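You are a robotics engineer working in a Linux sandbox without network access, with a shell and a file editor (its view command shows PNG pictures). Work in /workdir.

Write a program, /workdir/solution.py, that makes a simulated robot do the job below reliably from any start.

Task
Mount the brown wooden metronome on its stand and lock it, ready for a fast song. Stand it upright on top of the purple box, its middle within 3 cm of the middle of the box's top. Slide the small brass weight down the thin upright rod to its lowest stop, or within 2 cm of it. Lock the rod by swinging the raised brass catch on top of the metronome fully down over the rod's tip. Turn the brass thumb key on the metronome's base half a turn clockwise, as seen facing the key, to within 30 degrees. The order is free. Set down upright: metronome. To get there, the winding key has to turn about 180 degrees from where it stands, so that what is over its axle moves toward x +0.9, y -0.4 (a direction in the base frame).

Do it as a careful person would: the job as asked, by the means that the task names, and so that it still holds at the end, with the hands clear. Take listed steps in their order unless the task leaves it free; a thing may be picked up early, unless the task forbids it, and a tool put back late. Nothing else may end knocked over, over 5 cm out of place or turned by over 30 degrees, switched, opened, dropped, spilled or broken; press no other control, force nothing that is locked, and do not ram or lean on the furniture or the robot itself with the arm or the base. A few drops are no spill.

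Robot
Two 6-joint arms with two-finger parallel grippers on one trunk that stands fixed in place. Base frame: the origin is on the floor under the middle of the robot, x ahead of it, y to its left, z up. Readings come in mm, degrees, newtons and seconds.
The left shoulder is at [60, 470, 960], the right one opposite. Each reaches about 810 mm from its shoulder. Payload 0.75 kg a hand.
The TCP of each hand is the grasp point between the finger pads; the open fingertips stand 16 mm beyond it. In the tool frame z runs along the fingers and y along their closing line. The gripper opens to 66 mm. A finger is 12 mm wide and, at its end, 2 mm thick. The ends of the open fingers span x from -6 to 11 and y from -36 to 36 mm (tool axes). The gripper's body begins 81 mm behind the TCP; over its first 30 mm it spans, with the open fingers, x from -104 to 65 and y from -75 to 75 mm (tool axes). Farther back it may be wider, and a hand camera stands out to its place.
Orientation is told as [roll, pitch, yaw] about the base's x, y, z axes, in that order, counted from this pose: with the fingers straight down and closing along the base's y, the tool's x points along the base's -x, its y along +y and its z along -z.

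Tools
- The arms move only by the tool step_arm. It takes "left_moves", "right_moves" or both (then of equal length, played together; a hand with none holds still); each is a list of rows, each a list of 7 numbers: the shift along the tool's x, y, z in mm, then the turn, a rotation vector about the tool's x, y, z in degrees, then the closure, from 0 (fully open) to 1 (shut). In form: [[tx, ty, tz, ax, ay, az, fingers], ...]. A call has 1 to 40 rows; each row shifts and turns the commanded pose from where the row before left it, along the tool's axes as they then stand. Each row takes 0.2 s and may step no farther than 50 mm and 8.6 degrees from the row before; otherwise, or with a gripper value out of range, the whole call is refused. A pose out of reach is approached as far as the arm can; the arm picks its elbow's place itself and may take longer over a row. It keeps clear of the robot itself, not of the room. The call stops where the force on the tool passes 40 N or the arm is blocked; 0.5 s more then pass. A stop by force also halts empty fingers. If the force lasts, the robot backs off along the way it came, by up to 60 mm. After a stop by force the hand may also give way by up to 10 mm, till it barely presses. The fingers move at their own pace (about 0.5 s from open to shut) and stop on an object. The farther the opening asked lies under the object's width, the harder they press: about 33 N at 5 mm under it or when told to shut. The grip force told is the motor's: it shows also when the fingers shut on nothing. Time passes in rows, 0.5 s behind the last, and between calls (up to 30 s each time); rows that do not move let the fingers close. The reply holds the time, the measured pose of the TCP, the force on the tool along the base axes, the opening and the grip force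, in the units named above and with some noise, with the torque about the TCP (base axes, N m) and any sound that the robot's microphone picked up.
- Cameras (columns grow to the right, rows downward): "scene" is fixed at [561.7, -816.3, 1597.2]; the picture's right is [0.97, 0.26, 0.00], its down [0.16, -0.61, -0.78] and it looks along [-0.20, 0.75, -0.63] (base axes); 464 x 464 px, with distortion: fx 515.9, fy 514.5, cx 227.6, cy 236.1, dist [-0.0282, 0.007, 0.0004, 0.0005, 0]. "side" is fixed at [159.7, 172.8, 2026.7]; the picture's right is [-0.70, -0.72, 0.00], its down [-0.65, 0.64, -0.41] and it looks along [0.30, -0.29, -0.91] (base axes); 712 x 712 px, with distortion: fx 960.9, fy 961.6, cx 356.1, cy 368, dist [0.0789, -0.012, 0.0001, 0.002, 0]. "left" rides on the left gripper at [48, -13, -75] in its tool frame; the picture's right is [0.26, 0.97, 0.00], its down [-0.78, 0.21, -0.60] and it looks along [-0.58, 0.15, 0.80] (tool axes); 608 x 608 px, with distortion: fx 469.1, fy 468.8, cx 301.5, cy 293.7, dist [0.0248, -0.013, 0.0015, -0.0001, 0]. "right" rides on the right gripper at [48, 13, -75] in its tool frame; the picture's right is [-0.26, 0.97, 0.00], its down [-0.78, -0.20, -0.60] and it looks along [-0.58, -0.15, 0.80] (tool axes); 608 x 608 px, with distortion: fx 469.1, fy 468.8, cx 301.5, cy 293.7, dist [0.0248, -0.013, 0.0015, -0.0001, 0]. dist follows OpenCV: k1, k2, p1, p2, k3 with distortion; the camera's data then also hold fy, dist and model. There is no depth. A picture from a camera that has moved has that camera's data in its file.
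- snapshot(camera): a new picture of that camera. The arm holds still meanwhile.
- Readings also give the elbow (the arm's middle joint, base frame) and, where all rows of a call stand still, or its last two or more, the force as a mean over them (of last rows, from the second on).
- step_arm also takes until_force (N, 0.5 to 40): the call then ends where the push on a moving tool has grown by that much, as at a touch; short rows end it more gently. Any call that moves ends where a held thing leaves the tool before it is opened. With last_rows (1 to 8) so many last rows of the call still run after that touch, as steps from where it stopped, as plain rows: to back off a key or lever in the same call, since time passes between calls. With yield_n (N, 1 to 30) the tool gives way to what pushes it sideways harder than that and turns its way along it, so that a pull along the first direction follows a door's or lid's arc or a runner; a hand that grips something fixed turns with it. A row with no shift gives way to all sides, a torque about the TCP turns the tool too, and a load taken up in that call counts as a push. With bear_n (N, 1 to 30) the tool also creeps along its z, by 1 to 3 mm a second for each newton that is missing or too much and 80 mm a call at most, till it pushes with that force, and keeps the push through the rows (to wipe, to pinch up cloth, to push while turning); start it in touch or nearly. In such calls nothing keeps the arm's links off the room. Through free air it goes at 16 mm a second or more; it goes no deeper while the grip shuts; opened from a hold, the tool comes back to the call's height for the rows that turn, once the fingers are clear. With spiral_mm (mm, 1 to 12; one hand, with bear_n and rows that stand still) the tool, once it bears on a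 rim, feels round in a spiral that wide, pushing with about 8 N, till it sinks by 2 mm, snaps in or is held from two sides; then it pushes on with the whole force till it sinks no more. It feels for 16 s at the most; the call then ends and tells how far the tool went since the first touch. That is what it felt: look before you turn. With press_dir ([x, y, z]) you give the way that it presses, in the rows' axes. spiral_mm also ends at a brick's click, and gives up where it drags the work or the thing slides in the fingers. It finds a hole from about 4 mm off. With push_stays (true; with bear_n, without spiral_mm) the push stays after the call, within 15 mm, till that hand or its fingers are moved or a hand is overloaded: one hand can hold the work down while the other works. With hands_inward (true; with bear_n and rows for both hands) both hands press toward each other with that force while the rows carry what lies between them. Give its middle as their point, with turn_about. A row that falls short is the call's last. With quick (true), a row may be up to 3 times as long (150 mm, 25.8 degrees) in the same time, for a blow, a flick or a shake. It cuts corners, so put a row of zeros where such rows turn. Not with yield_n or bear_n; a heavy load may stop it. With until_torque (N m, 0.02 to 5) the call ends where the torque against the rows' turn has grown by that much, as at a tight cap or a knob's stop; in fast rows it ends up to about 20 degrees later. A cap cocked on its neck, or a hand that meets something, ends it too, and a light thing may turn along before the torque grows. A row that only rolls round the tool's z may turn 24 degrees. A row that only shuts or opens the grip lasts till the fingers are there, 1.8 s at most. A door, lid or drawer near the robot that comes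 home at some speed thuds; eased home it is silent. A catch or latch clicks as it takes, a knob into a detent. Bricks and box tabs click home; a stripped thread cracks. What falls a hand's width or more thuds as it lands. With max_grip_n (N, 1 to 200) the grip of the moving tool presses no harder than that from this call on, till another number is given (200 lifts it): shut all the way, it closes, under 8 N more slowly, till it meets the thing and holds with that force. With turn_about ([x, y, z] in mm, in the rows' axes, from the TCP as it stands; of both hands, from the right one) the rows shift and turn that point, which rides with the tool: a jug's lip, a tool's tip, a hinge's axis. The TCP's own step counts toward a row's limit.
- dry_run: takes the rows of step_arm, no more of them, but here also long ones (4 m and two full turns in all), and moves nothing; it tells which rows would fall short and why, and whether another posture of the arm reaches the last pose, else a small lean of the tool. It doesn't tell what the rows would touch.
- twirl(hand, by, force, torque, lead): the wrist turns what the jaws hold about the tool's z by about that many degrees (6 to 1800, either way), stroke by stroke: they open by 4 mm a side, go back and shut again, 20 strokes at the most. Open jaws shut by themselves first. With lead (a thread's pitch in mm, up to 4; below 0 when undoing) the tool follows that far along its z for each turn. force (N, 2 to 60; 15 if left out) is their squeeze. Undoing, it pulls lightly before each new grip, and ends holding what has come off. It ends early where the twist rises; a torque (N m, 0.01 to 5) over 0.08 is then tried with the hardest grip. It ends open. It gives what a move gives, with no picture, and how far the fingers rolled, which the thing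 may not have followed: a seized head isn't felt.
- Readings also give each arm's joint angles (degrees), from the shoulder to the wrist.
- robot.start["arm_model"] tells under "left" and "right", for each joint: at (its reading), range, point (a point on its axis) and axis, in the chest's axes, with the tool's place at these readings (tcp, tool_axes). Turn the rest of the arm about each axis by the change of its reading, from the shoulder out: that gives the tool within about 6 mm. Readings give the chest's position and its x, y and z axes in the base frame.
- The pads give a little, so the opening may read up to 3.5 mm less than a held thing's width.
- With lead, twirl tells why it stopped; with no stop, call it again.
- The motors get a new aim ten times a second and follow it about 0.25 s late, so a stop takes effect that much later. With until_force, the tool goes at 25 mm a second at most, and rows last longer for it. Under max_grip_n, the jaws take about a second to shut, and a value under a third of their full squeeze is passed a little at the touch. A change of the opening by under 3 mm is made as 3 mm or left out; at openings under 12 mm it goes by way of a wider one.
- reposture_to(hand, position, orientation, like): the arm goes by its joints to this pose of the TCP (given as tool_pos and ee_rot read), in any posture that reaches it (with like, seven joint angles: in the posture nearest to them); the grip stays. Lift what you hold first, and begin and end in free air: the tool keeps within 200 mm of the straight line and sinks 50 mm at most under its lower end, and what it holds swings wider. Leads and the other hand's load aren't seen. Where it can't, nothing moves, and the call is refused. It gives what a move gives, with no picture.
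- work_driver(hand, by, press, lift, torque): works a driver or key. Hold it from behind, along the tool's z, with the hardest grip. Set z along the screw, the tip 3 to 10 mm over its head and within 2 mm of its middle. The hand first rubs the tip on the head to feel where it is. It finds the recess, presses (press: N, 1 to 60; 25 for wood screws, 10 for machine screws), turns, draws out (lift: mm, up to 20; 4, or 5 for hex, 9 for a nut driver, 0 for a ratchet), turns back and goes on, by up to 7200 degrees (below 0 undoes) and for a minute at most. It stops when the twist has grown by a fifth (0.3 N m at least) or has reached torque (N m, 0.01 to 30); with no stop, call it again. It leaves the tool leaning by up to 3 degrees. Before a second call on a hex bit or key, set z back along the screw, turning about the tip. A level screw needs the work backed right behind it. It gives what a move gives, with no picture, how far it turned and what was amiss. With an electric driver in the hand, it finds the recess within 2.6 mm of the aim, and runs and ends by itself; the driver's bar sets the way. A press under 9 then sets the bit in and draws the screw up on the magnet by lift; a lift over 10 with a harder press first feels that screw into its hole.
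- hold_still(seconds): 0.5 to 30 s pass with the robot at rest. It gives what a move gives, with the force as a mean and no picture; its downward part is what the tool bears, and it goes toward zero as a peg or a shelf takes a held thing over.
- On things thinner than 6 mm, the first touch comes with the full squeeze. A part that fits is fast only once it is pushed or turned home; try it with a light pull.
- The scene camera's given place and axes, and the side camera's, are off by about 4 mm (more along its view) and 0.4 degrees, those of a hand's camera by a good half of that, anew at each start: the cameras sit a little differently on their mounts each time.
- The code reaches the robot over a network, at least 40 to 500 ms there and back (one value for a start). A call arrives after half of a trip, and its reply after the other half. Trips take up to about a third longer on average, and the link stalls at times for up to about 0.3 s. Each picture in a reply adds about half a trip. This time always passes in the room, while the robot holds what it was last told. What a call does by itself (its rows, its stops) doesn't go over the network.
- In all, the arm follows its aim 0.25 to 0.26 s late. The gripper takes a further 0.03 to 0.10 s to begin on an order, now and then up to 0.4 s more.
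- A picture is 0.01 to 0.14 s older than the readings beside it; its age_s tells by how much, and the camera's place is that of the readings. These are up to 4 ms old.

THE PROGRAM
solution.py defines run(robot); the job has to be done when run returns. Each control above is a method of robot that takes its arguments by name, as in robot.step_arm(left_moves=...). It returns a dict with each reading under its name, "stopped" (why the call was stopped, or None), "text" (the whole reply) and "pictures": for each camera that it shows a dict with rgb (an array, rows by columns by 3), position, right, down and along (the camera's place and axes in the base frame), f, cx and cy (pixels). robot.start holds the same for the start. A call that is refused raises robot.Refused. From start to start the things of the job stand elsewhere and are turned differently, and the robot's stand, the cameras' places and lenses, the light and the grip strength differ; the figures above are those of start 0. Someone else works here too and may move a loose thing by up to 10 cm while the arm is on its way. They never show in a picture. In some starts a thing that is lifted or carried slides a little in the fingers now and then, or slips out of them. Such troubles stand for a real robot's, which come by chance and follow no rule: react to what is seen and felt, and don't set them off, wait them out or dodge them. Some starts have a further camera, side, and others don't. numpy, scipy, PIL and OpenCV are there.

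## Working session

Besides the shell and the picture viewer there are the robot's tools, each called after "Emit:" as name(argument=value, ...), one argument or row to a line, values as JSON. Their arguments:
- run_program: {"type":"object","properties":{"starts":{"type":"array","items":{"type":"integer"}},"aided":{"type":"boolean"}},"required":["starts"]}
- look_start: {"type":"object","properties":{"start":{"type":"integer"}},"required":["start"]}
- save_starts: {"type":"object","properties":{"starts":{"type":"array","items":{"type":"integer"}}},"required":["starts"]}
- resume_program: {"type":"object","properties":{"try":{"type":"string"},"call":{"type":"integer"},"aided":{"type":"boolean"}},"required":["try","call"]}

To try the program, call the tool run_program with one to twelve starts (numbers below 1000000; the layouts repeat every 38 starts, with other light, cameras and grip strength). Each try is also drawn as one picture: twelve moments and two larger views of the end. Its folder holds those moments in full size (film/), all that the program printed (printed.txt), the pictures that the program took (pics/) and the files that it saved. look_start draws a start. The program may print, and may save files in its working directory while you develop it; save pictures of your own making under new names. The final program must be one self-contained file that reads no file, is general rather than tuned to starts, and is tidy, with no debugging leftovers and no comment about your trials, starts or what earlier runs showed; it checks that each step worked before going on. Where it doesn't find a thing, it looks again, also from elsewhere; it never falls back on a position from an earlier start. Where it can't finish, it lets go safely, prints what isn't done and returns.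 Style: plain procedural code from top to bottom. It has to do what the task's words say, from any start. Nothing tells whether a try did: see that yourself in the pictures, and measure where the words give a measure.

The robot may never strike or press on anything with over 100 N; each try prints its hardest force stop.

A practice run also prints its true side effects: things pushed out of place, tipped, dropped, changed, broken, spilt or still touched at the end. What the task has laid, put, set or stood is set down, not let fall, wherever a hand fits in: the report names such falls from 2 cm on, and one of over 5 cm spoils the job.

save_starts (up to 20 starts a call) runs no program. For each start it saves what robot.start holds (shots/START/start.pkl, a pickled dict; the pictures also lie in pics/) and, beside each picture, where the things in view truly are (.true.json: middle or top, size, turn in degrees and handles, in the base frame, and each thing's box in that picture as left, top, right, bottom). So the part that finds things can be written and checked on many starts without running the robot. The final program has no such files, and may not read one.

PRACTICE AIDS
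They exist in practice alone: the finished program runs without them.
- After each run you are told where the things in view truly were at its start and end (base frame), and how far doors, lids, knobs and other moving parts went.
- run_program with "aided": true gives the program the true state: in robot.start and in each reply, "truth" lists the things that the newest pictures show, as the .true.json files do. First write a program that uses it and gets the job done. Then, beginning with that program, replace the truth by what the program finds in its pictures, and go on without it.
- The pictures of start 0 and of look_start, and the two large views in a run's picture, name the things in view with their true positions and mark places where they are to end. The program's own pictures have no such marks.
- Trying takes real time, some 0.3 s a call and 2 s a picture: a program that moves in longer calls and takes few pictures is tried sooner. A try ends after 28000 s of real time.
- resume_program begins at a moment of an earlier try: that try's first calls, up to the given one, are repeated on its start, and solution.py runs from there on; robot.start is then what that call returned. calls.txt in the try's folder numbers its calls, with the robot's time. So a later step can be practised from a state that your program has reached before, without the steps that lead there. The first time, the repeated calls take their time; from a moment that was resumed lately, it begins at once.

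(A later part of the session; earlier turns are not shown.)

```bash
cd /workdir && cat src/c_*.py
```

```text
# ---------------------------------------------------------------- shapes

BLOCK_EDGES = np.array([(a, a | b) for a in range(8) for b in (1, 2, 4) if not a & b])
BLOCK_FACES = np.array([(0, 4, 2), (1, 3, 5), (0, 1, 4), (2, 6, 3), (0, 2, 1), (4, 5, 6)])
FINGER_HULL = [(-4, -1, 17), (10, -1, 17), (-4, 4, 17), (10, 4, 17), (-25, 2, -48), (-25, 20, -48),
               (22, 28, -48), (26, 2, -48)]
FINGER_OUTLINE = [((-1.26, -0.36, 16), (8.03, -0.36, 16)), ((-1.26, -0.36, 16), (-19.72, 4.75, -35)),
                  ((8.03, 3.0, 16), (18.69, 23.96, -35))]


def block(x, y, z, top_x=None):
    """The corners of a block, which tapers to top_x if that is given."""
    return np.array([((top_x if k and top_x else x)[i], y[j], z[k])
                     for k in (0, 1) for j in (0, 1) for i in (0, 1)], float)


def metronome_parts(weight=153.0, catch=80.0, key=0.0):
    """The blocks of the metronome, for a height of the weight and angles of catch and key."""
    hinge = shift(*CATCH_HINGE) @ turn("x", -catch)
    return {
        "base": block((-54.5, 54.5), (-44.3, 44.3), (0, 59.8)),
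        "tower": block((-49.3, 49.3), (-14.4, 39.7), (59.8, 220.3), (-14.6, 14.6)),
        "scale": block((-11.4, 11.4), (-15.0, -13), (74.4, 206.8)),
        "rod": block((-2.2, 2.2), (-27.5, -26), (61, 215)),
        "weight": block((-9.3, 9.3), (-33.7, -22.5), (weight - 8.3, weight + 7.7)),
        "key": carried(shift(*KEY_AXLE) @ turn("y", key), block((-13.5, 13.5), (-72.5, -57), (-2.7, 2.7))),
        "catch": carried(hinge, block((-8.2, 8.2), (-35, 0), (-0.5, 2.3))),
        "left prong": carried(hinge, block((-7.5, -3.8), (-24, -13), (-14.5, -0.5))),
        "right prong": carried(hinge, block((3.8, 7.5), (-24, -13), (-14.5, -0.5))),
    }


def box_parts():
    x, y, z = BOX_SIZE
    return {"box": block((-x / 2, x / 2), (-y / 2, y / 2), (0, z))}


def leaning(lean, parts):
    return {name: carried(lean, corners) for name, corners in parts.items()}


def footed(pose, z):
    """The metronome's pose raised or lowered until the lowest corner of its base and key is at height z."""
    parts = metronome_parts()
    return shift(0, 0, z - carried(pose, [parts["base"], parts["key"]])[..., 2].min()) @ pose


def lying_pose(up):
    """The metronome lying with this direction up, its middle over the origin."""
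    axis = np.cross(up, (0, 0, 1))
    return footed(stepped(np.r_[0, 0, 0, axis / norm(axis) * math.degrees(math.acos(up[2]))]) @ shift(0, 0, -100), 0)


def shape(parts, names=None):
    """The edges of the named parts, and the face planes of all parts, which may hide them."""
    solids = np.array(list(parts.values()))
    corner = solids[:, BLOCK_FACES]
    normal = np.cross(corner[:, :, 1] - corner[:, :, 0], corner[:, :, 2] - corner[:, :, 0])
    normal /= norm(normal, axis=2, keepdims=True)
    blocks = np.array([parts[name] for name in names or parts])
    return {"blocks": blocks, "edges": blocks[:, BLOCK_EDGES].reshape(-1, 2, 3), "normal": normal,
            "offset": (normal * corner[:, :, 0]).sum(2), "slack": 0.6}


def hidden(model, points, eye):
    """Which points the model's solids hide from the eye."""
    if "normal" not in model:
        return np.zeros(len(points), bool)
    depth = np.einsum("sfk,pk->psf", model["normal"], points) - model["offset"] + 0.3
    rate = np.einsum("sfk,pk->psf", model["normal"], eye - points)
    cross = -depth / np.where(abs(rate) < 1e-9, 1e-9, rate)
    return (np.where(rate < 0, cross, 0).max(2) < np.where(rate >= 0, cross, 1).min(2)).any(1)


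# ---------------------------------------------------------------- pictures

def camera_pose(picture):
    u, _, v = np.linalg.svd(np.c_[picture["right"], picture["down"], picture["along"]])
    pose = shift(*picture["position"])
    pose[:3, :3] = u @ v
    return pose


def prepared(picture, eye):
    """A picture with its gradients; eye is the camera's pose in the frame in which poses are wanted."""
    smooth = cv2.GaussianBlur(np.asarray(picture["rgb"], np.float32), (0, 0), 1.0)
    logs = np.log(smooth + 12)
    free = np.zeros(smooth.shape[:2], np.uint8)
    free[4:-4, 4:-4] = 1
    return {"rgb": smooth, "gx": cv2.Sobel(logs, -1, 1, 0) / 8, "gy": cv2.Sobel(logs, -1, 0, 1) / 8,
            "free": free, "eye": eye, "from_base": inv(eye), "maps": {},
            "focal": np.array([picture["f"], picture.get("fy", picture["f"])]),
            "centre": np.array([picture["cx"], picture["cy"]]), "dist": picture.get("dist", np.zeros(5))}


def pixels(view, pose, points):
    p = carried(view["from_base"] @ pose, points)
    xy = np.clip(p[..., :2] / np.maximum(p[..., 2:], 1), -20, 20)
    x, y = np.moveaxis(np.clip(xy, -0.8, 0.8), -1, 0)
    k1, k2, p1, p2, k3 = view["dist"]
    r = x * x + y * y
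    bend = np.stack([2 * p1 * x * y + p2 * (r + 2 * x * x), p1 * (r + 2 * y * y) + 2 * p2 * x * y], -1)
    return (xy * (1 + r * (k1 + r * (k2 + r * k3)))[..., None] + bend) * view["focal"] + view["centre"]


def ground_point(view, pixel, z):
    """Where the ray through a pixel meets the height z."""
    flat = cv2.undistortPoints(((pixel - view["centre"]) / view["focal"]).reshape(1, 1, 2), np.eye(3),
                               np.asarray(view["dist"], float)).ravel()
    ray, origin = view["eye"][:3, :3] @ np.r_[flat, 1], view["eye"][:3, 3]
    return origin + ray * (z - origin[2]) / min(ray[2], -1e-3)


def read(image, places):
    places = places.astype(np.float32)
    return cv2.remap(image, places[..., 0], places[..., 1], cv2.INTER_LINEAR)


def silhouette(view, pose, blocks):
    mask = np.zeros_like(view["free"])
    for corners in blocks:
        cv2.fillConvexPoly(mask, cv2.convexHull(pixels(view, pose, corners).round().astype(np.int32)), 1)
    return mask


def ignore(view, pose, blocks, margin):
    """Leave what these blocks cover out of all fits."""
    view["free"] &= 1 - cv2.dilate(silhouette(view, pose, blocks), np.ones((2 * margin + 1,) * 2))
    view["maps"] = {}


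def ignore_arm(view, arm):
    centres, radii = arm_balls(arm["hand"], joints_of(arm))
    centres = np.r_[centres, np.linspace(shoulder(arm["hand"]), centres[-7], 7)]
    depths = np.maximum(carried(view["from_base"], centres)[:, 2], 100)
    sizes = (np.r_[radii, np.full(7, 45)] + 10) * view["focal"][0] / depths
    for (x, y), size in zip(pixels(view, np.eye(4), centres), sizes):
        cv2.circle(view["free"], (int(x), int(y)), int(size), 0, -1)


def colours_in(view, region):
    return view["rgb"][(region & view["free"]) > 0].T


def purple_share(view, region):
    r, g, b = colours_in(view, region)
    return ((b > 1.12 * g + 2) & (r > 1.05 * g) & (b > 0.55 * r)).sum() / (len(r) + 1)


def purple(view, region):
    """Up to 1 for a region that is mostly purple, with no purple just outside it."""
    around_it = cv2.dilate(region, np.ones((13, 13))) - cv2.dilate(region, np.ones((5, 5)))
    return min(1, purple_share(view, region) / 0.6) * max(0, 1 - 2.5 * purple_share(view, around_it))


def wooden(view, region):
    """Up to 1 for a region that is mostly brown."""
    r, g, b = colours_in(view, region)
    return min(1, ((r > 1.12 * g) & (g > 0.92 * b) & (r > 1.25 * b)).sum() / (0.6 * len(r) + 1))


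# ---------------------------------------------------------------- fitting a shape to a picture's edges

def edge_pieces(view, pose, model, length):
    """The model's visible edges, cut into pieces of about that many pixels."""
    edges = model["edges"]
    ends = pixels(view, pose, edges)
    span = np.minimum(norm(ends[:, 1] - ends[:, 0], axis=1), 1500)
    count = np.where(span < length / 4, 0, np.maximum(1, np.round(span / length))).astype(int)
    edge = np.repeat(np.arange(len(edges)), count)
    index = np.arange(len(edge)) - np.repeat(np.cumsum(count) - count, count)
    share = np.c_[index + 0.1, index + 0.9] / count[edge, None]
    pieces = edges[edge, :1] + share[..., None] * (edges[edge, 1:] - edges[edge, :1])
    eye = (inv(pose) @ view["eye"])[:3, 3]
    return pieces[~hidden(model, pieces.reshape(-1, 3), eye).reshape(-1, 2).any(1)]


def edge_maps(view, shrink, pad):
    """For twelve directions, how clearly an edge of that direction passes near each pixel."""
    if (shrink, pad) not in view["maps"]:
        gx, gy, free = (cv2.resize(view[name], None, fx=1 / shrink, fy=1 / shrink, interpolation=cv2.INTER_AREA)
                        for name in ("gx", "gy", "free"))
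        xx, yy, xy = (gx * gx).mean(2), (gy * gy).mean(2), (gx * gy).mean(2)
        maps = []
        for angle in np.arange(12) * math.pi / 6:
            match = np.maximum(0, ((xx - yy) * math.cos(angle) + 2 * xy * math.sin(angle)) / (xx + yy + 1e-9))
            clear = cv2.dilate(match ** 3 * (xx + yy) / (xx + yy + 0.025 ** 2), np.ones((3, 3)))
            clear = cv2.GaussianBlur(clear, (0, 0), 1.0)
            clear = np.where(free > 0, clear - cv2.blur(clear, (25, 25)), 0.05)
            maps.append(np.pad(clear, pad, constant_values=0.05).astype(np.float32))
        view["maps"][shrink, pad] = maps
    return view["maps"][shrink, pad]


def best_slide(view, pose, model, reach, shrink):
    """Slide the model's outline over the picture: the best score and its shift in pixels."""
    r = int(reach / shrink)
    maps = edge_maps(view, shrink, 2 * r)
    ends = pixels(view, pose, edge_pieces(view, pose, model, 4 * shrink + 2))
    along = ends[:, 1] - ends[:, 0]
    direction = np.round(np.arctan2(along[:, 1], along[:, 0]) / math.pi * 12 + 6).astype(int) % 12
    corner = np.round((ends.mean(1) + 0.5) / shrink - 0.5).astype(int) + r
    length = norm(along, axis=1).astype(np.float32)
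    total = np.zeros((2 * r + 1, 2 * r + 1), np.float32)
    for (x, y), d, w in zip(corner, direction, length):
        if 0 <= x < maps[0].shape[1] - 2 * r and 0 <= y < maps[0].shape[0] - 2 * r:
            total += maps[d][y:y + 2 * r + 1, x:x + 2 * r + 1] * w
    y, x = np.unravel_index(total.argmax(), total.shape)
    return total[y, x] / max(length.sum(), 1), np.array([x - r, y - r]) * shrink


def nearest_edges(view, pose, pieces, reach):
    """For each piece: its normal, the distance to the picture's edge, that edge's clearness, the length seen."""
    ends = pixels(view, pose, pieces)
    along = ends[:, 1] - ends[:, 0]
    length = np.maximum(norm(along, axis=1), 1e-6)
    normal = np.c_[-along[:, 1], along[:, 0]] / length[:, None]
    offsets = np.arange(-reach - 1, reach + 1.1, 0.5)
    line = ends[:, :1] + np.linspace(0, 1, 6)[:, None] * along[:, None]
    grid = (line[:, :, None] + offsets[:, None] * normal[:, None, None]).reshape(len(pieces), -1, 2)
    slope = read(view["gx"], grid) * normal[:, :1, None] + read(view["gy"], grid) * normal[:, 1:, None]
    strength = np.sqrt((slope.reshape(len(pieces), 6, -1, 3).mean(1) ** 2).mean(2))
    clear = strength ** 2 / (strength ** 2 + 0.02 ** 2)
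    peak = (strength[:, 1:-1] >= strength[:, :-2]) & (strength[:, 1:-1] > strength[:, 2:])
    merit = peak * (clear * strength ** 0.3)[:, 1:-1] * np.exp(-(offsets[1:-1] / reach) ** 2)
    rows, best = np.arange(len(pieces)), merit.argmax(1) + 1
    before, top, after = (strength[rows, best + i] for i in (-1, 0, 1))
    seen = read(view["free"], ends).min(1) > 0
    found = seen & (merit.max(1) > 0)
    distance = offsets[best] + 0.25 * (before - after) / np.minimum(before - 2 * top + after, -1e-9)
    return normal, np.where(found, distance, 0), clear[rows, best] * found, length * seen


def sharers(places, normal, lengths):
    """For each piece, how many pieces lie on the same stretch of the picture's edge, itself included."""
    apart = places - places[:, None]
    across = abs((apart * normal[:, None]).sum(2))
    overlap = np.maximum(0, 1 - norm(apart, axis=2) / np.maximum(lengths[:, None] / 0.8, 1))
    return (overlap * (across < 2) * (abs(normal @ normal.T) > 0.98)).sum(1)


def refine(view, pose, model, spread, reaches=(10, 7, 5, 4, 3, 3), length=20, expected=None):
    """Draw the model onto the picture's edges; spread is the covariance of its six axes about the expected pose.

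    Returns the pose with its covariance, the share of the visible outline that lies on edges, and that
    length in pixels.
    """
    expected, stiffness = pose if expected is None else expected, inv(spread)
    nudges = [stepped(d) for d in 0.1 * np.eye(6)]
    for reach in reaches:
        pieces = edge_pieces(view, pose, model, length)
        if len(pieces) < 4:
            return {"pose": pose, "spread": spread, "share": 0.0, "length": 0.0}
        normal, distance, clear, seen = nearest_edges(view, pose, pieces, reach)
        middle = pieces.mean(1)
        here = pixels(view, pose, middle)
        slope = np.stack([((pixels(view, pose @ n, middle) - here) * normal).sum(1) / 0.1 for n in nudges], 1)
        noise = 1 + model.get("slack", 0) * view["focal"][0] / norm(carried(view["from_base"] @ pose, middle), axis=1)
        step, pull = np.zeros(6), stiffness @ step_between(expected, pose)
        for _ in range(6):
            miss = (distance - slope @ step) / (0.3 * reach * noise ** 0.5)
            w = clear * seen / length / (noise * (1 + miss ** 2)) ** 2
            firmness = slope.T @ (w[:, None] * slope) + stiffness
            step = np.linalg.solve(firmness, slope.T @ (w * distance) - pull)
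        pose = pose @ stepped(step)
    seen = seen / sharers(here + normal * distance[:, None], normal, seen)
    matched = (seen * clear * np.exp(-((distance - slope @ step) / (1.7 * noise ** 0.5)) ** 2)).sum()
    return {"pose": pose, "spread": inv(firmness), "share": matched / max(seen.sum(), 1), "length": matched}


def spreads(*deviations):
    return np.diag(np.square(deviations, dtype=float))


def rough_poses(view, guess, model, reach):
    """The likeliest poses of a model whose outline lies within reach pixels of the guess."""
    middle = carried(view["from_base"] @ guess, model["blocks"].mean((0, 1)))
    ray = middle / norm(middle)
    starts = []
    for roll in (-6, -3, 0, 3, 6):
        for scale in (0.92, 1, 1.08):
            moved = shift(*(middle * scale)) @ stepped(np.r_[0, 0, 0, ray * roll]) @ shift(*-middle)
            score, slide = best_slide(view, view["eye"] @ moved @ view["from_base"] @ guess, model, reach, 4)
            aim = ray / max(ray[2], 0.3) + np.r_[slide / view["focal"], 0]
            swing = stepped(np.r_[0, 0, 0, np.degrees(np.cross(ray, aim / norm(aim)))])
            starts.append((score, view["eye"] @ swing @ moved @ view["from_base"] @ guess))
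    return [guess] + [pose for _, pose in sorted(starts, key=lambda s: -s[0])[:5]]


def best_upright(views, model, colour, starts, slop=0.2):
    """The best upright pose next to one of the starts, judged in all the views.

    The cameras may be turned by about slop degrees from how they are told.
    """
    best = {"score": -1.0}
    for pose in starts:
        fits = []
        for view in views:
            fit = refine(view, pose, model, spreads(30, 30, 7.5 * slop, slop, slop, 10), (6, 4, 3, 2, 2), 10)
            whole = read(view["free"], pixels(view, fit["pose"], model["blocks"])).mean()
            score = fit["share"] * colour(view, silhouette(view, fit["pose"], model["blocks"])) * min(1, whole / 0.7)
            fits.append((score, fit["pose"]))
        weight = np.array([score for score, _ in fits]) ** 6 + 1e-12
        score = 0.5 * (max(s for s, _ in fits) + np.mean([s for s, _ in fits]))
        if score > best["score"]:
            mean = np.average([p for _, p in fits], 0, weight)
            best = {"score": score, "pose": standing(mean[0, 3], mean[1, 3], pose[2, 3], yaw_of(mean))}
    return best


def search_table(views, model, colour, z, places, yaws, spread, slop=0.2):
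    """The best upright pose at height z within spread of one of the places."""
    top = model["blocks"][..., 2].max()
    starts = []
    for view in views:
        found = []
        reach = spread * view["focal"][0] / norm(view["eye"][:3, 3] - np.r_[np.mean(places, 0), z])
        for x, y in places:
            for yaw in yaws:
                pose = standing(x, y, z, yaw)
                score, slide = best_slide(view, pose, model, reach, 2)
                point = ground_point(view, pixels(view, pose, (0, 0, top / 3)) + slide, z + top / 3)
                found.append((score, standing(point[0], point[1], z, yaw)))
        starts += [pose for _, pose in sorted(found, key=lambda s: -s[0])[:16]]
    return best_upright(views, model, colour, starts, slop)



# ---------------------------------------------------------------- the hands' cameras

def on_both_fingers(points, gap):
    points = np.asarray(points, float) + (0, gap / 2, 0)
    return np.array([points, points * (1, -1, 1)])


def fit_mount(picture, told):
    """Where the camera truly sits on the hand, from the outline of the open fingers."""
    view = prepared(picture, told)
    model = {"edges": on_both_fingers(FINGER_OUTLINE, 66).reshape(-1, 2, 3)}
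    fits = [refine(view, shift(*start), model, spreads(2, 1.5, 2.5, 0.2, 0.2, 0.2), (14, 9, 6, 4, 3, 3))
            for start in np.r_[np.zeros((1, 3)), 3 * np.eye(3), -3 * np.eye(3)]]
    best = max(fits, key=lambda fit: fit["share"] - 0.003 * norm(fit["pose"][:3, 3]))
    return {"mount": inv(best["pose"]) @ told, "share": best["share"]}


def hand_view(arm):
    """A new picture from the hand, with its fingers left out."""
    picture = arm["robot"].snapshot(camera=arm["hand"])["pictures"][arm["hand"]]
    take_pose(arm, camera_pose(picture) @ inv(arm["told mount"]))
    if arm["gap"] > 65 and arm["camera"]["share"] < 0.9:
        arm["camera"] = max(arm["camera"], fit_mount(picture, arm["told mount"]), key=lambda fit: fit["share"])
    view = prepared(picture, pose_of(arm) @ arm["camera"]["mount"])
    ignore(view, pose_of(arm), on_both_fingers(FINGER_HULL, arm["gap"]), 3)
    return view


# ---------------------------------------------------------------- what is believed
# One Kalman filter holds the offsets of both arms' joint readings, the places (x, y, z, yaw) of the two
# things, and the error (x, y) that each fixed camera makes in all places alike.

SLOTS = {"left": slice(0, 6), "right": slice(6, 12), "metronome": slice(12, 16), "box": slice(16, 20),
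         "scene": slice(20, 22), "side": slice(22, 24)}
FIRST_SPREAD = spreads(*(1.0, 1.1, 1.3, 2.7, 2.0, 3.0) * 2, *(500, 500, 1, 180) * 2, 9, 9, 5, 5)
LOOSE = spreads(40, 40, 0, 12)
LEAST_OUTLINE = {"metronome": 350, "box": 200}
RESTARTS = np.array([(0, 0, 4, 0), (0, 0, 9, 0), (0, 0, 0, 3), (0, 0, 0, 7), (6, 0, 0, 0), (0, 6, 0, 0)])


def place_of(job, name):
    return standing(*job["mean"][SLOTS[name]])


def metronome_pose(job):
    return place_of(job, "metronome") @ job["lean"]


def has_fallen(job):
    return tilt_of(job["lean"]) > 45


def believe(job, name, pose, mm, deg):
    """Start afresh with a thing's place."""
    slot = SLOTS[name]
    job["mean"][slot] = *pose[:3, 3], yaw_of(pose)
    job["spread"][slot], job["spread"][:, slot] = 0, 0
    job["spread"][slot, slot] = spreads(mm, mm, 0.7, deg)


def believe_held(job, arm, held, z):
    """Take the metronome to be where the hand holds it, at height z, as surely as the arm's joints are known."""
    poses = [tool_pose(arm["hand"], joints_of(arm) + d) @ inv(held) for d in 0.01 * np.eye(7, 6, -1)]
    places = np.array([(*pose[:2, 3], z, yaw_of(pose)) for pose in poses])
    slot, change = SLOTS["metronome"], np.eye(len(job["mean"]))
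    change[slot] = 0
    change[slot, SLOTS[arm["hand"]]] = 100 * wrap(places[1:] - places[0]).T
    job["mean"][slot], job["spread"] = places[0], change @ job["spread"] @ change.T
    job["spread"][slot, slot] += spreads(5, 5, 0.7, 2.5)


def doubt(job, name, mm, deg):
    job["spread"][SLOTS[name], SLOTS[name]] += spreads(mm, mm, 0, deg)


def is_vague(job, name):
    return job["spread"].diagonal()[SLOTS[name]][:2].mean() > 12 ** 2


def confirm(job, camera, name, found):
    """Learn from a fixed camera's fit of a thing, if it agrees with what is believed; tells whether it does.

    An unclear fit of the box counts for little, since it may lie on the print instead of on a hidden edge.
    """
    slope = np.zeros((3, len(job["mean"])))
    slope[:, SLOTS[name]], slope[:, SLOTS[camera]] = np.eye(4)[[0, 1, 3]], np.eye(3, 2)
    miss = np.r_[found["pose"][:2, 3], yaw_of(found["pose"])] - slope @ job["mean"]
    miss[2] = wrap(miss[2], 180 if name == "box" else 360)
    spread = slope @ job["spread"] @ slope.T + spreads(4.5, 4.5, 3)
    if found["score"] < 0.5 or miss @ inv(spread) @ miss > 20:
        return False
    unclear = max(0, 0.82 - found["score"]) * (name == "box")
    gain = job["spread"] @ slope.T @ inv(spread + spreads(160 * unclear, 160 * unclear, 40 * unclear))
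    job["mean"] += gain @ miss
    job["spread"] -= gain @ slope @ job["spread"]
    return True


def sensitivity(job, arm, name):
    """How the thing's apparent pose depends on the filter's values, and the covariance of all other errors."""
    tool, thing, place = pose_of(arm), place_of(job, name), job["mean"][SLOTS[name]]
    slope = np.zeros((6, len(job["mean"])))
    slope[:, SLOTS[arm["hand"]]] = np.transpose(
        [step_between(thing, tool @ inv(tool_pose(arm["hand"], joints_of(arm) + d)) @ thing) for d in 0.01 * np.eye(6)])
    slope[:, SLOTS[name]] = np.transpose([step_between(thing, standing(*(place + d))) for d in 0.01 * np.eye(4)])
    other = np.transpose([step_between(thing, tool @ stepped(d) @ inv(tool) @ thing) for d in 0.01 * np.eye(6)])
    return 100 * slope, 1e4 * other @ spreads(1.3, 1.3, 1.3, 0.4, 0.4, 0.4) @ other.T


def sight(job, arm, view, name, model):
    """Fit a thing in a hand's picture and learn from it; returns its pose as that hand sees it, or None.

    The thing is taken either to be where it is believed to be, or to have been moved.
    """
    guess, tool = place_of(job, name), pose_of(arm)
    slope, noise = sensitivity(job, arm, name)
    noise += has_fallen(job) * spreads(0, 0, 6, 5, 5, 0)

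    def attempt(start, moved):
        prior = job["spread"].copy()
        prior[SLOTS[name], SLOTS[name]] += moved * LOOSE
        spread = slope @ prior @ slope.T + noise
        fit = refine(view, start, model, spread, expected=guess)
        step = step_between(guess, fit["pose"])
        merit = (1.2 - 0.2 * moved) * fit["length"] * fit["share"] / (1 + (step @ inv(spread) @ step / 50) ** 2)
        return dict(fit, merit=merit, moved=moved, prior=prior, before=spread, step=step)

    fits = [attempt(start, moved) for start in rough_poses(view, guess, model, 100) for moved in (0, 1)]
    fit = max(fits, key=lambda f: f["merit"])
    fits += [attempt(fit["pose"] @ standing(*sign * nudge), fit["moved"]) for nudge in RESTARTS for sign in (-1, 1)]
    fit = max(fits, key=lambda f: f["merit"])
    if fit["share"] < 0.6 or fit["length"] < LEAST_OUTLINE[name]:
        return None
    gain = fit["prior"] @ slope.T @ inv(fit["before"])
    job["mean"] += gain @ fit["step"]
    job["spread"][:] = fit["prior"] - gain @ (fit["before"] - fit["spread"]) @ gain.T
    view["eye"] = pose_of(arm) @ inv(tool) @ view["eye"]
    view["from_base"] = inv(view["eye"])
    return pose_of(arm) @ inv(tool) @ fit["pose"]


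# ---------------------------------------------------------------- reading the movable parts

BRASS_PARTS = {"weight": (("weight",), np.arange(WEIGHT_LOWEST - 4, 202, 2)),
               "catch": (("catch", "left prong", "right prong"), np.arange(-4, 85, 4)),
               "key": (("key",), np.arange(-90, 90, 5))}


def outline_match(view, pose, model, reach=3):
    """The length of the model's outline that lies on edges, and its whole visible length."""
    pieces = edge_pieces(view, pose, model, 10)
    if len(pieces) == 0:
        return 0.0, 0.0
    _, distance, clear, seen = nearest_edges(view, pose, pieces, reach)
    return (seen * clear * np.exp(-(1.5 * distance / reach) ** 2)).sum(), seen.sum()


def gauge(view, pose, state, name):
    """The height or angle of a brass part, from its colour and outline; None if the picture doesn't tell."""
    names, values = BRASS_PARTS[name]
    case = silhouette(view, pose, [metronome_parts()[part] for part in ("base", "tower")]) > 0
    free = view["free"] > 0
    if not (case & free).any():
        return None
    yellow = np.log((view["rgb"][..., 1] + 4) / (view["rgb"][..., 2] + 4))
    brass = np.clip((yellow - np.median(yellow[case & free]) - 0.1) / 0.3, 0, 1)
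    if (inv(pose) @ view["eye"])[1, 3] > -15:
        free &= ~case
    rows = []
    for value in values:
        model = shape(metronome_parts(**dict(state, **{name: value})), names)
        whole = silhouette(view, pose, model["blocks"]) > 0
        inside = read(view["free"], pixels(view, pose, model["blocks"])).mean()
        rows.append((brass[whole & free].sum(), (whole & free).sum(), *outline_match(view, pose, model), inside))
    colour, area, matched, length, inside = np.transpose(rows)
    score = (colour - 0.4 * area) / (area.max() + 1) + (matched - 0.3 * length) / (length.max() + 1)
    best = score.argmax()
    in_view = inside[best] >= 0.7 and area.max() >= 150
    alike = colour[best] >= 0.3 * area[best] - 40 and matched[best] >= 0.35 * length[best] - 10
    return float(values[best]) if in_view and alike else None
```

```bash
cd /workdir && cat src/d_*.py; cat dev/dbg.py; cat dev/lg.sh dev/u.py
```

```text
# ---------------------------------------------------------------- the hand's ways, in the metronome's frame
# Each way begins with a far and a near place from which the hand's camera looks. At azimuth 0 the hand
# comes from the front, at 180 from behind.

def fingertip(y, z, pitch, azimuth=0):
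    """Tool pose with the lowest corner of the fingertips at y, z in the rod's plane."""
    return shift(0, y, z) @ aimed(90 + azimuth, pitch) @ shift(-8, 0, -16)


def around(distance, z, pitch, azimuth):
    """Tool pose with the fingertips that far short of the tower's middle."""
    return shift(0, TOWER_MIDDLE, 0) @ turn("z", azimuth) @ fingertip(-distance, z, pitch)


def grasp_way(pitch, azimuth):
    """Takes the tower over the metronome's centre of mass."""
    last = {0: 11.5, 90: 3, 180: -8.5}[abs(azimuth)]
    return [around(distance, z, pitch, azimuth)
            for distance, z in ((155, 100 + 1.8 * pitch), (80, 143 + pitch), (42, 181), (last, 179))]


def weight_way(pitch, azimuth=0):
    """Straddles the rod between the weight and the catch, and comes down on the weight."""
    stops = (-140, 100 + 1.8 * pitch), (-75, 135 + pitch), (-42, 171), (-28.5, 170), (-28.5, WEIGHT_LOWEST - 2)
    return [fingertip(y, z, pitch, azimuth) for y, z in stops]


def catch_way(pitch, azimuth):
    """Comes down behind the raised catch and follows it through its arc."""
    outside = (155, 110 + 1.8 * pitch), (95, 195 + 0.7 * pitch), (70, 274)
    arc = (8, 274), (8, 251), (-8, 249), (-18, 243), (-25, 232), (-27.5, 224), (-27.5, 218)
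    return ([around(distance, z, pitch, azimuth) for distance, z in outside]
            + [fingertip(y, z, pitch, azimuth) for y, z in arc])


def key_pose(y, angle):
    """Level tool on the key's axle, its fingers lying flat on a key that stands at this angle."""
    return shift(KEY_AXLE[0], y, KEY_AXLE[2]) @ aimed(90, 0, angle - 90)


def key_way(start, end):
    """Takes the key by its flats, turns it and draws back."""
    turning = [key_pose(-71, angle) for angle in np.linspace(start, end, 7)]
    return [key_pose(-185, start), key_pose(-140, start), *turning, key_pose(-140, end)]


def room_between(metronome, box):
    """The room between the footprints of the two things; under 0 where they overlap."""
    outlines = carried(metronome, FOOTPRINT), carried(box, box_parts()["box"])
    own, other = (outline @ np.c_[metronome[:3, :2], box[:3, :2]] for outline in outlines)
    return np.maximum(own.min(0) - other.max(0), other.min(0) - own.max(0)).max()


def carry_way(start, goal, box):
    """The poses of the carried metronome: low over the table, half way up near the box, and just clear over it."""
    length, swing = level_distance(start, goal), wrap(yaw_of(goal) - yaw_of(start))
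    shares = np.linspace(0, 1, 2 + int(max(length / 24, abs(swing) / 15)))
    poses = [standing(*(start[:3, 3] + s * (goal[:3, 3] - start[:3, 3])), yaw_of(start) + s * swing) for s in shares]
    for pose in poses:
        heights = BOX_SIZE[2] + 25, HALF_WAY_UP, HALF_WAY_UP, 20
        pose[2, 3] = TABLE_Z + np.interp(room_between(pose, box), (33, 48, 74, 90), heights)
    return poses


def tipping_way(start, goal):
    """The poses of the fallen metronome as it is raised by its tower, its foot just clear of the table."""
    return [footed(pose, TABLE_Z + 18) for pose in between(start, goal, 25, 8)]


# ---------------------------------------------------------------- planning

def obstacles_for(hand, metronome, box, touching=False):
    """What an arm has to keep clear of: the box, the other arm, the room's sides, the table's far part."""
    far = max(metronome[0, 3], box[0, 3]) + 140
    blocks = [(box, (-48, -75, 0), (48, 75, 65)), (shift(0, 470 * MIRROR[hand], 0), (-60, -80, 900), (400, 80, 1500)),
              (np.eye(4), (-999, 660, 0), (2000, 999, 2000)), (np.eye(4), (-999, -999, 0), (2000, -660, 2000)),
              (np.eye(4), (far, -999, 0), (2000, 999, TABLE_Z + 130))]
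    if not touching:
        blocks += [(metronome, (-55, -75, 0), (55, 45, 60)), (metronome, (-45, -45, 60), (45, 40, 262))]
    return [(pose, np.array(low), np.array(high)) for pose, low, high in blocks]


def ease(hand, flip, poses, obstacles=None):
    """How easily an arm follows these poses with its wrist flipped or not: up to 1, and under 0 where it can't.

    An empty hand has obstacles, and goes the same way back; the friction of a stretched arm then reads as a large
    force. A hand without obstacles is loaded, and the shoulder must be strong enough wherever it has to lift.
    """
    first = postures(hand, poses[0])
    path = joint_path(hand, poses, first[flip]) if first else None
    if path is None:
        return -1
    path = np.array(path)
    span = 2 * 303 * np.cos(np.radians(path[:, 2] - ELBOW_BEND) / 2)
    margins = [1, (np.minimum(path - JOINT_LIMITS[:, 0], JOINT_LIMITS[:, 1] - path).min() - 5) / 15,
               (path[:, 2].min() - 36) / 24, (span.min() - 170) / 60, ((path[:, 4] * (-1) ** flip).min() - 8) / 12]
    if obstacles is None:
        lifting = [path[0]] + [a for a, b in zip(path[1:], path[2:-1]) if b[1] < a[1]]
        margins += [(SHOULDER_LIFTS - shoulder_load(hand, joints)) / 40 for joints in lifting]
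    elif min(margins) > 0:
        margins += [(path[:, 2].min() - 44) / 18, (min(clearance(hand, q, obstacles) for q in path) - 2) / 10]
    return min(margins) - abs(path[:, 3]).max() / 2000


def cost_of(step):
    return 0.5 + 2 * (1 - step["score"]) ** 2 + 0.7 / step["score"]


def ways_for(kind, key_turn):
    """The ways to do a kind of step, each under its pitch and azimuth, with how well it suits."""
    if kind == "key":
        return {(0, 0): (key_way(*key_turn), 1)}
    steep, any_pitch = (40, 30, 50, 20), (30, 20, 40, 10, 50, 0)
    make, sides = {
        "catch": (catch_way, {0: (1, steep), 45: (0.85, steep), 90: (0.8, steep + (10, 0)), 135: (0.8, steep),
                              180: (0.8, steep)}),
        "rod": (weight_way, {0: (1, (30, 20, 37, 10))}),
        "weight": (weight_way, {0: (1, (30, 20, 37, 10))}),
        "carry": (grasp_way, {0: (1, any_pitch), 90: (0.75, steep + (10,)), 180: (1, any_pitch)})}[kind]
    return {(pitch, wrap(sign * azimuth)): (make(pitch, sign * azimuth), merit - 0.02 * rank)
            for azimuth, (merit, pitches) in sides.items() for sign in (-1, 1) for rank, pitch in enumerate(pitches)}


def offers(kind, ways, metronome, box, failures):
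    """The steps of one kind that an arm can do on the metronome in this pose, the easiest first."""
    found = []
    for hand in HANDS:
        obstacles = obstacles_for(hand, metronome, box, True)[kind == "key":]
        for angles, (way, merit) in ways.items():
            name, poses = (kind, hand, *angles), [metronome @ pose for pose in way]
            for flip, joints in enumerate(postures(hand, poses[0])):
                score = ease(hand, flip, poses, obstacles) * merit * 0.6 ** failures.count(name)
                if score > 0:
                    found.append({"kind": kind, "hand": hand, "name": name, "way": way, "flip": flip,
                                  "joints": joints, "score": score})
    return sorted(found, key=cost_of)


def resting_places(metronome, box):
    """Where the metronome stands, and where it may be put: on the box, or on the table between the two."""
    (x, y), (box_x, box_y) = metronome[:2, 3], box[:2, 3]
    nearest = min(x, box_x, TABLE_NEAREST)
    spots = [(x, y)] + [(a, b) for a in (nearest, nearest + 70) if a < max(x, box_x)
                        for b in np.linspace(y, box_y, 2 + int(abs(box_y - y) / 80))]
    places = [metronome]
    for yaw in yaw_of(metronome) + np.arange(0, 360, 15):
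        places.append(standing(box_x, box_y, TABLE_Z + BOX_SIZE[2], yaw))
        relays = [] if is_raised(metronome) else [standing(*spot, TABLE_Z, yaw) for spot in spots]
        places += [relay for relay in relays if room_between(relay, box) > 20]
    return places


def carry_ease(step, start, goal, box):
    path = [start] + carry_way(start, goal, box) + [goal]
    return ease(step["hand"], step["flip"], [pose @ step["way"][-1] for pose in path])


def plan_righting(metronome, box, failures):
    """A list of the one step that most easily tips the fallen metronome back onto its base, clear of the box."""
    ways, steps = ways_for("carry", None), []
    grips = {(step["name"], step["flip"]): step for step in offers("carry", ways, metronome, box, failures)}
    for drag, yaw in itertools.product((0, 45, 90, 135), range(0, 360, 15)):
        x, y, _ = carried(metronome, (0, 0, drag - 45))
        goal = standing(max(x, TABLE_SAFE_FROM), y, TABLE_Z, yaw)
        swing, poses = norm(step_between(metronome, goal)[3:]), [metronome] + tipping_way(metronome, goal)
        for end in offers("carry", ways, goal, box, failures) if swing < 145 and room_between(goal, box) > 20 else ():
            grip = grips.get((end["name"], end["flip"]))
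            if grip:
                score = min(grip["score"], end["score"], ease(end["hand"], end["flip"], poses @ end["way"][-1]))
                steps.append(dict(grip, kind="righting", goal=goal, score=score * (1.5 - swing / 180 - drag / 400)))
    return sorted((step for step in steps if step["score"] > 0), key=lambda step: -step["score"])[:1]


def plan(metronome, box, todo, key_turn, failures):
    """The cheapest list of steps that does what is left; the metronome may be set down and taken anew on the way.

    The catch comes first, since it only closes over a rod that stands upright, and the key comes last, since
    a wound metronome swings unless it is locked.
    """
    ways = {kind: ways_for(kind, key_turn) for kind in ("rod", "catch", "weight", "key", "carry")}
    places, known = resting_places(metronome, box), {}

    def possible(kind, place):
        if (kind, place) not in known:
            known[kind, place] = offers(kind, ways[kind], places[place], box, failures)
        return known[kind, place]

    if todo[0] in ("rod", "catch") and possible(todo[0], 0):
        return possible(todo[0], 0)[:1]
    queue, done, order = [(0, 0, 0, tuple(todo), [])], set(), itertools.count(1)
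    while queue:
        cost, _, place, left, steps = heapq.heappop(queue)
        last = steps[-1] if steps else {}
        if (place, left) in done:
            continue
        if "goal" in last and not last["weighed"]:
            score = min(last["score"], carry_ease(last, last["start"], last["goal"], box))
            if score > 0:
                weighed = dict(last, score=score, weighed=True)
                cost += cost_of(weighed) - cost_of(last)
                heapq.heappush(queue, (cost, next(order), place, left, steps[:-1] + [weighed]))
            continue
        if not left:
            return steps
        done.add((place, left))
        here = places[place]
        moves = [(step, place, left[0], 0) for step in possible(left[0], place)[:1] if left[0] != "carry"]
        grips = {(step["name"], step["flip"]): step for step in possible("carry", place)}
        for goal, there in list(enumerate(places))[1:]:
            if is_raised(here) and not is_raised(there):
                continue
            extra = 1.5 + abs(wrap(yaw_of(there) - yaw_of(here))) / 300 + level_distance(here, there) / 1000
            for end in possible("carry", goal):
                grip = grips.get((end["name"], end["flip"]))
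                if grip:
                    step = dict(grip, score=min(grip["score"], end["score"]), start=here, goal=there, weighed=False)
                    moves.append((step, goal, "carry" if is_raised(there) else None, extra))
        for step, goal, finished, extra in moves:
            rest = tuple(kind for kind in left if kind != finished)
            heapq.heappush(queue, (cost + cost_of(step) + extra, next(order), goal, rest, steps + [step]))
    return None


# ---- development helpers
import pickle, traceback
LOG = open("log.txt", "w")
np.set_printoptions(suppress=True, linewidth=200)
def log(*a):
    print(*a, file=LOG, flush=True)
LAST = {}
def spy(robot):
    step, snap, repo = robot.step_arm, robot.snapshot, robot.reposture_to
    def note(r):
        for t in r.get("truth") or []:
            LAST[t["name"]] = t
        LAST["n"] = LAST.get("n", 0) + 1
    def step_arm(**k):
        r = step(**k); note(r)
        h = "left" if "left_moves" in k else "right"
        extra = " ".join(l for l in r["text"].split("\n") if any(w in l for w in ("sound", "click", "thud", "heard")))[:80]
        log(f"  #{LAST['n']} t={r['time']} {h[0]} {len(k[h + '_moves'])}r f={np.round(r[h + '_ft_force']).astype(int)} gap={r[h + '_finger_gap']} z={r[h + '_tool_pos'][2]:.0f} q={np.delete(np.round(r[h + '_joint angles']).astype(int), 2)}", state(), ("STOP " + r["stopped"][:90]) if r["stopped"] else "", extra)
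        return r
    def snapshot(**k):
        r = snap(**k); note(r)
        log(f"  #{LAST['n']} snap {k['camera']}")
        return r
    def reposture_to(**k):
        r = repo(**k); note(r)
        return r
    note(robot.start); LAST["n"] = 0
    robot.step_arm, robot.snapshot, robot.reposture_to = step_arm, snapshot, reposture_to
def state():
    m = LAST.get("metronome")
    if not m: return ""
    return f"| M {np.array(m['centre'], int)} y{m['yaw']:.0f} t{m['tilt']} B {np.array(LAST['pedal box']['centre'][:2], int)} " + " ".join(f"{n[0]}={LAST[k]['now']}" for n, k in (("w", "metronome weight"), ("c", "metronome catch"), ("k", "winding key"), ("p", "metronome pendulum")) if k in LAST)
def tru(name):
    t = LAST[name]
    return standing(t["centre"][0], t["centre"][1], t["foot_top_z"][0], t["yaw"])
def save_overlay(view, pose, model):
    im = np.ascontiguousarray((255 * (np.clip(view["rgb"], 0, 255)[:, :, ::-1] / 255.) ** .6).astype(np.uint8))
    if pose is not None:
        for a, b in (pixels(view, pose, edge_pieces(view, pose, model, 6)) * 16).round().astype(int):
            cv2.line(im, tuple(map(int, a)), tuple(map(int, b)), (0, 255, 0), 1, cv2.LINE_AA, 4)
    cv2.imwrite(f"fit_{LAST.get('n', 0):03d}.jpg", im)
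SIGHTS, BOXES = [], []
_sight, _gauge, _plan, _find_box, _find_both, _set_down, _run = sight, gauge, plan, find_box, find_both, set_down, run
def sight(job, arm, view, name, model):
    before = inv(pose_of(arm)) @ place_of(job, name)
    rec = dict(n=LAST.get("n"), hand=arm["hand"], name=name, gap=arm["gap"], parts=dict(job["parts"]), read=arm["read"].copy(), mean=job["mean"].copy(), spread=job["spread"].copy(), mount=arm["camera"]["mount"], truth=dict(LAST), gauged=[])
    pose = _sight(job, arm, view, name, model)
    rec.update(pose=pose, eye=view["eye"]); SIGHTS.append(rec); pickle.dump(SIGHTS, open("sights.pkl", "wb"))
    fit = view["fit"]
    save_overlay(view, pose if pose is not None else fit["pose"], model)
    o = shift(0, 0, 150)
    log(f"sight #{LAST['n']} {fit['share']:.2f}/{fit['length']:.0f}{' moved' * fit['moved']}", *(["FAILED"] if pose is None else ["change", step_between(before @ o, inv(pose_of(arm)) @ pose @ o).round(1), "off", arm["offsets"].round(1), "at", job["mean"][SLOTS[name]].round(0)]))
    return pose
def gauge(view, pose, st, name):
    v = _gauge(view, pose, st, name)
    SIGHTS[-1]["gauged"].append(name); pickle.dump(SIGHTS, open("sights.pkl", "wb"))
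    t = LAST.get({"weight": "metronome weight", "catch": "metronome catch", "key": "winding key"}[name])
    log("gauge", name, v, "true", t and t["now"] + 108 * (name == "weight"), np.round(view.get("gauge", (0, 0))[1:], 2))
    return v
def describe(st):
    return f"{st['kind']}:{st['hand'][0]}{st['name'][2]}@{st['name'][3]:.0f}" + (f"->{'box' if is_raised(st['goal']) else 'tab'}{st['goal'][:2,3].round()}{yaw_of(st['goal']):.0f}" if "goal" in st else "") + f"({st['score']:.1f})"
def plan(*a):
    steps = _plan(*a)
    log("PLAN", steps and " ".join(map(describe, steps)), state())
    return steps
_plan_righting = plan_righting
def plan_righting(*a):
    steps = _plan_righting(*a)
    log("PLAN", steps and " ".join(map(describe, steps)), "from", a[0][:3, 3].round(), a[0][2, :3].round(2), "top", a[0][:2, 2].round(2), state())
    return steps
def find_box(views, metronome, last, places, slop=0.2):
    f = _find_box(views, metronome, last, places, slop)
    return f
_compare, _confirm, _send = compare, confirm, send
NOTES, MOVES = [], []
def confirm(job, camera, name, found):
    ok = _confirm(job, camera, name, found)
    NOTES.append(f"{camera[:2]}{name[0].upper()}{found['score']:.2f}{'k' * ('kept' in found)}{'' if ok else '!'}")
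    return ok
def compare(job, views, metronome):
    BOXES.append(dict(n=LAST["n"], metronome=metronome, place=place_of(job, "box")[:2, 3], free=[np.packbits(v["free"]) for v in views], truth=dict(LAST))); pickle.dump(BOXES, open("boxes.pkl", "wb"))
    ok = _compare(job, views, metronome)
    err = [(job["mean"][SLOTS[n]][:2] - LAST[k]["centre"][:2]).round() for n, k in (("box", "pedal box"), ("metronome", "metronome")) if k in LAST]
    log(f"compare #{LAST['n']}", "" if ok == "there" else ok.upper(), *NOTES, "err", *err, "cams", job["mean"][20:].round()); NOTES.clear()
    return ok
def send(arm, poses):
    before = arm["read"].copy()
    ok = _send(arm, poses)
    r, h = arm["reading"], arm["hand"]
    MOVES.append(dict(n=LAST["n"], hand=h, ok=ok, known=arm["aim_known"], aim=arm["aim"].copy(), read=arm["read"].copy(), before=before, side=arm["side"].copy(), load=5.0 * arm["loaded"], gap=arm["gap"], trail=arm["trail"].copy(),
                      force=r[h + "_ft_force"], torque=r[h + "_torque"], stopped=r["stopped"], poses=np.array(poses), offsets=arm["offsets"].copy(), who=[f.name for f in traceback.extract_stack()[-6:-1]], truth=LAST.get("metronome")))
    pickle.dump(MOVES, open("moves.pkl", "wb"))
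    return ok
def find_both(job, views, slop, leans=()):
    f = _find_both(job, views, slop, leans)
    log("SURVEY", slop, *(f"{n} {v['score']:.2f} {v['pose'][:3, 3].round()} {yaw_of(v['pose']):.0f}" for n, v in f.items()), "up", f["metronome"]["lean"][2, :3].round(1), state())
    return f
def set_down(arm, grip, place):
    ok = _set_down(arm, grip, place)
    log("set_down", ok, "dz", round((hanging(arm, grip) - place)[2, 3], 1))
    return ok
_inspect_box = inspect_box
def berr(job):
    b, m = (job["mean"][SLOTS[n]][:2] - LAST[k]["centre"][:2] for n, k in (("box", "pedal box"), ("metronome", "metronome")))
    return f"box err {b.round()} met err {m.round()} std {np.sqrt(job['spread'].diagonal()[SLOTS['box']]).round(1)}"
def inspect_box(job, arm):
    before = berr(job) if "pedal box" in LAST else ""
    ok = _inspect_box(job, arm)
    log("INSPECT", arm["hand"], ok, before, "->", before and berr(job))
    return ok
_still_held = still_held
def still_held(arm, grip):
    ok = _still_held(arm, grip)
    m = LAST.get("metronome")
    log("held", ok, "slide", round(grip["slide"], 1), "mark", grip["mark"] and round(grip["mark"]), "zerr", m and round(hanging(arm, grip)[2, 3] - m["foot_top_z"][0], 1), "room", round(room_between(hanging(arm, grip), tru("pedal box"))) if m else "")
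    return ok
def run(robot):
    spy(robot)
    try:
        _run(robot)
    except Exception:
        log(traceback.format_exc()); raise
    log("END", state())
#!/bin/bash
# lg.sh run start from to : compact log
sed -n "${3:-1},${4:-999}p" /workdir/runs/$1_start$2/log.txt | grep -v " snap " | sed -e 's/ w=.*c=/ c=/; s/ k=-\?0.0//; s/\[ */[/g; s/  */ /g; s/\.\]/]/g; s/\. / /g; s/ off \[[^]]*\]//; s/STOP stopped in row \([0-9]*\)[^:]*: the \([a-z]*\).*/STOP\1 \2/; s/ t=[0-9.]*//' | cut -c1-${W:-150}
import sys, pickle, json, glob, time, os
for f in sorted(glob.glob('/workdir/src/[a-f]_*.py')): exec(compile(open(f).read(),f,'exec'))
def load_pic(png):
    d=json.load(open(png[:-4]+'.json')); d={k:(np.array(v) if isinstance(v,list) else v) for k,v in d.items()}
    d['rgb']=cv2.imread(png)[:,:,::-1].copy(); return d
def truth(s):
    T={}
    for f in sorted(glob.glob(f'/workdir/shots/{s}/pics/*.true.json')):
        for t in json.load(open(f))['things']: T[t['name']]=t
    return T
def true_pose(t): return standing(t['centre'][0],t['centre'][1],t['foot_top_z'][0],t['yaw'])
def overlay(view,pose,model,im=None,col=(0,255,0),g=.6):
    if im is None: im=np.ascontiguousarray((255*(np.clip(view['rgb'],0,255)[:,:,::-1]/255.)**g).astype(np.uint8))
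    for a,b in (pixels(view,pose,edge_pieces(view,pose,model,6))*16).round().astype(int): cv2.line(im,tuple(map(int,a)),tuple(map(int,b)),col,1,cv2.LINE_AA,4)
    return im
def sheet(ims,cols,out='/workdir/pics/t.png',sz=None):
    if sz: ims=[cv2.resize(i,(sz,sz),interpolation=cv2.INTER_AREA) for i in ims]
    ims=list(ims)
    while len(ims)%cols: ims.append(np.zeros_like(ims[0]))
    cv2.imwrite(out,np.vstack([np.hstack(ims[i:i+cols]) for i in range(0,len(ims),cols)]))
def load_sights(pattern):
    out=[]
    for d in sorted(glob.glob('/workdir/runs/'+pattern)):
        if not os.path.exists(d+'/sights.pkl'): continue
        snaps=[int(l.split()[0][1:]) for l in open(d+'/log.txt') if ' snap ' in l]
        files=sorted(f for f in glob.glob(d+'/pics/*.png') if not os.path.basename(f).startswith('000'))
        for r in pickle.load(open(d+'/sights.pkl','rb')):
            r['file']=files[snaps.index(r['n'])]; r['run']=os.path.basename(d); T=r['truth']
            r['true']=dict(weight=108+T['metronome weight']['now'],catch=T['metronome catch']['now'],key=T['winding key']['now'],rod=T['metronome pendulum']['now']) if 'metronome weight' in T and 'metronome catch' in T and 'winding key' in T else None
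            out.append(r)
    return out
def view_of(r):
    v=prepared(load_pic(r['file']),r['eye']); ignore(v,r['eye']@inv(r['mount']),on_both_fingers(FINGER_HULL,r['gap']),3); return v
```

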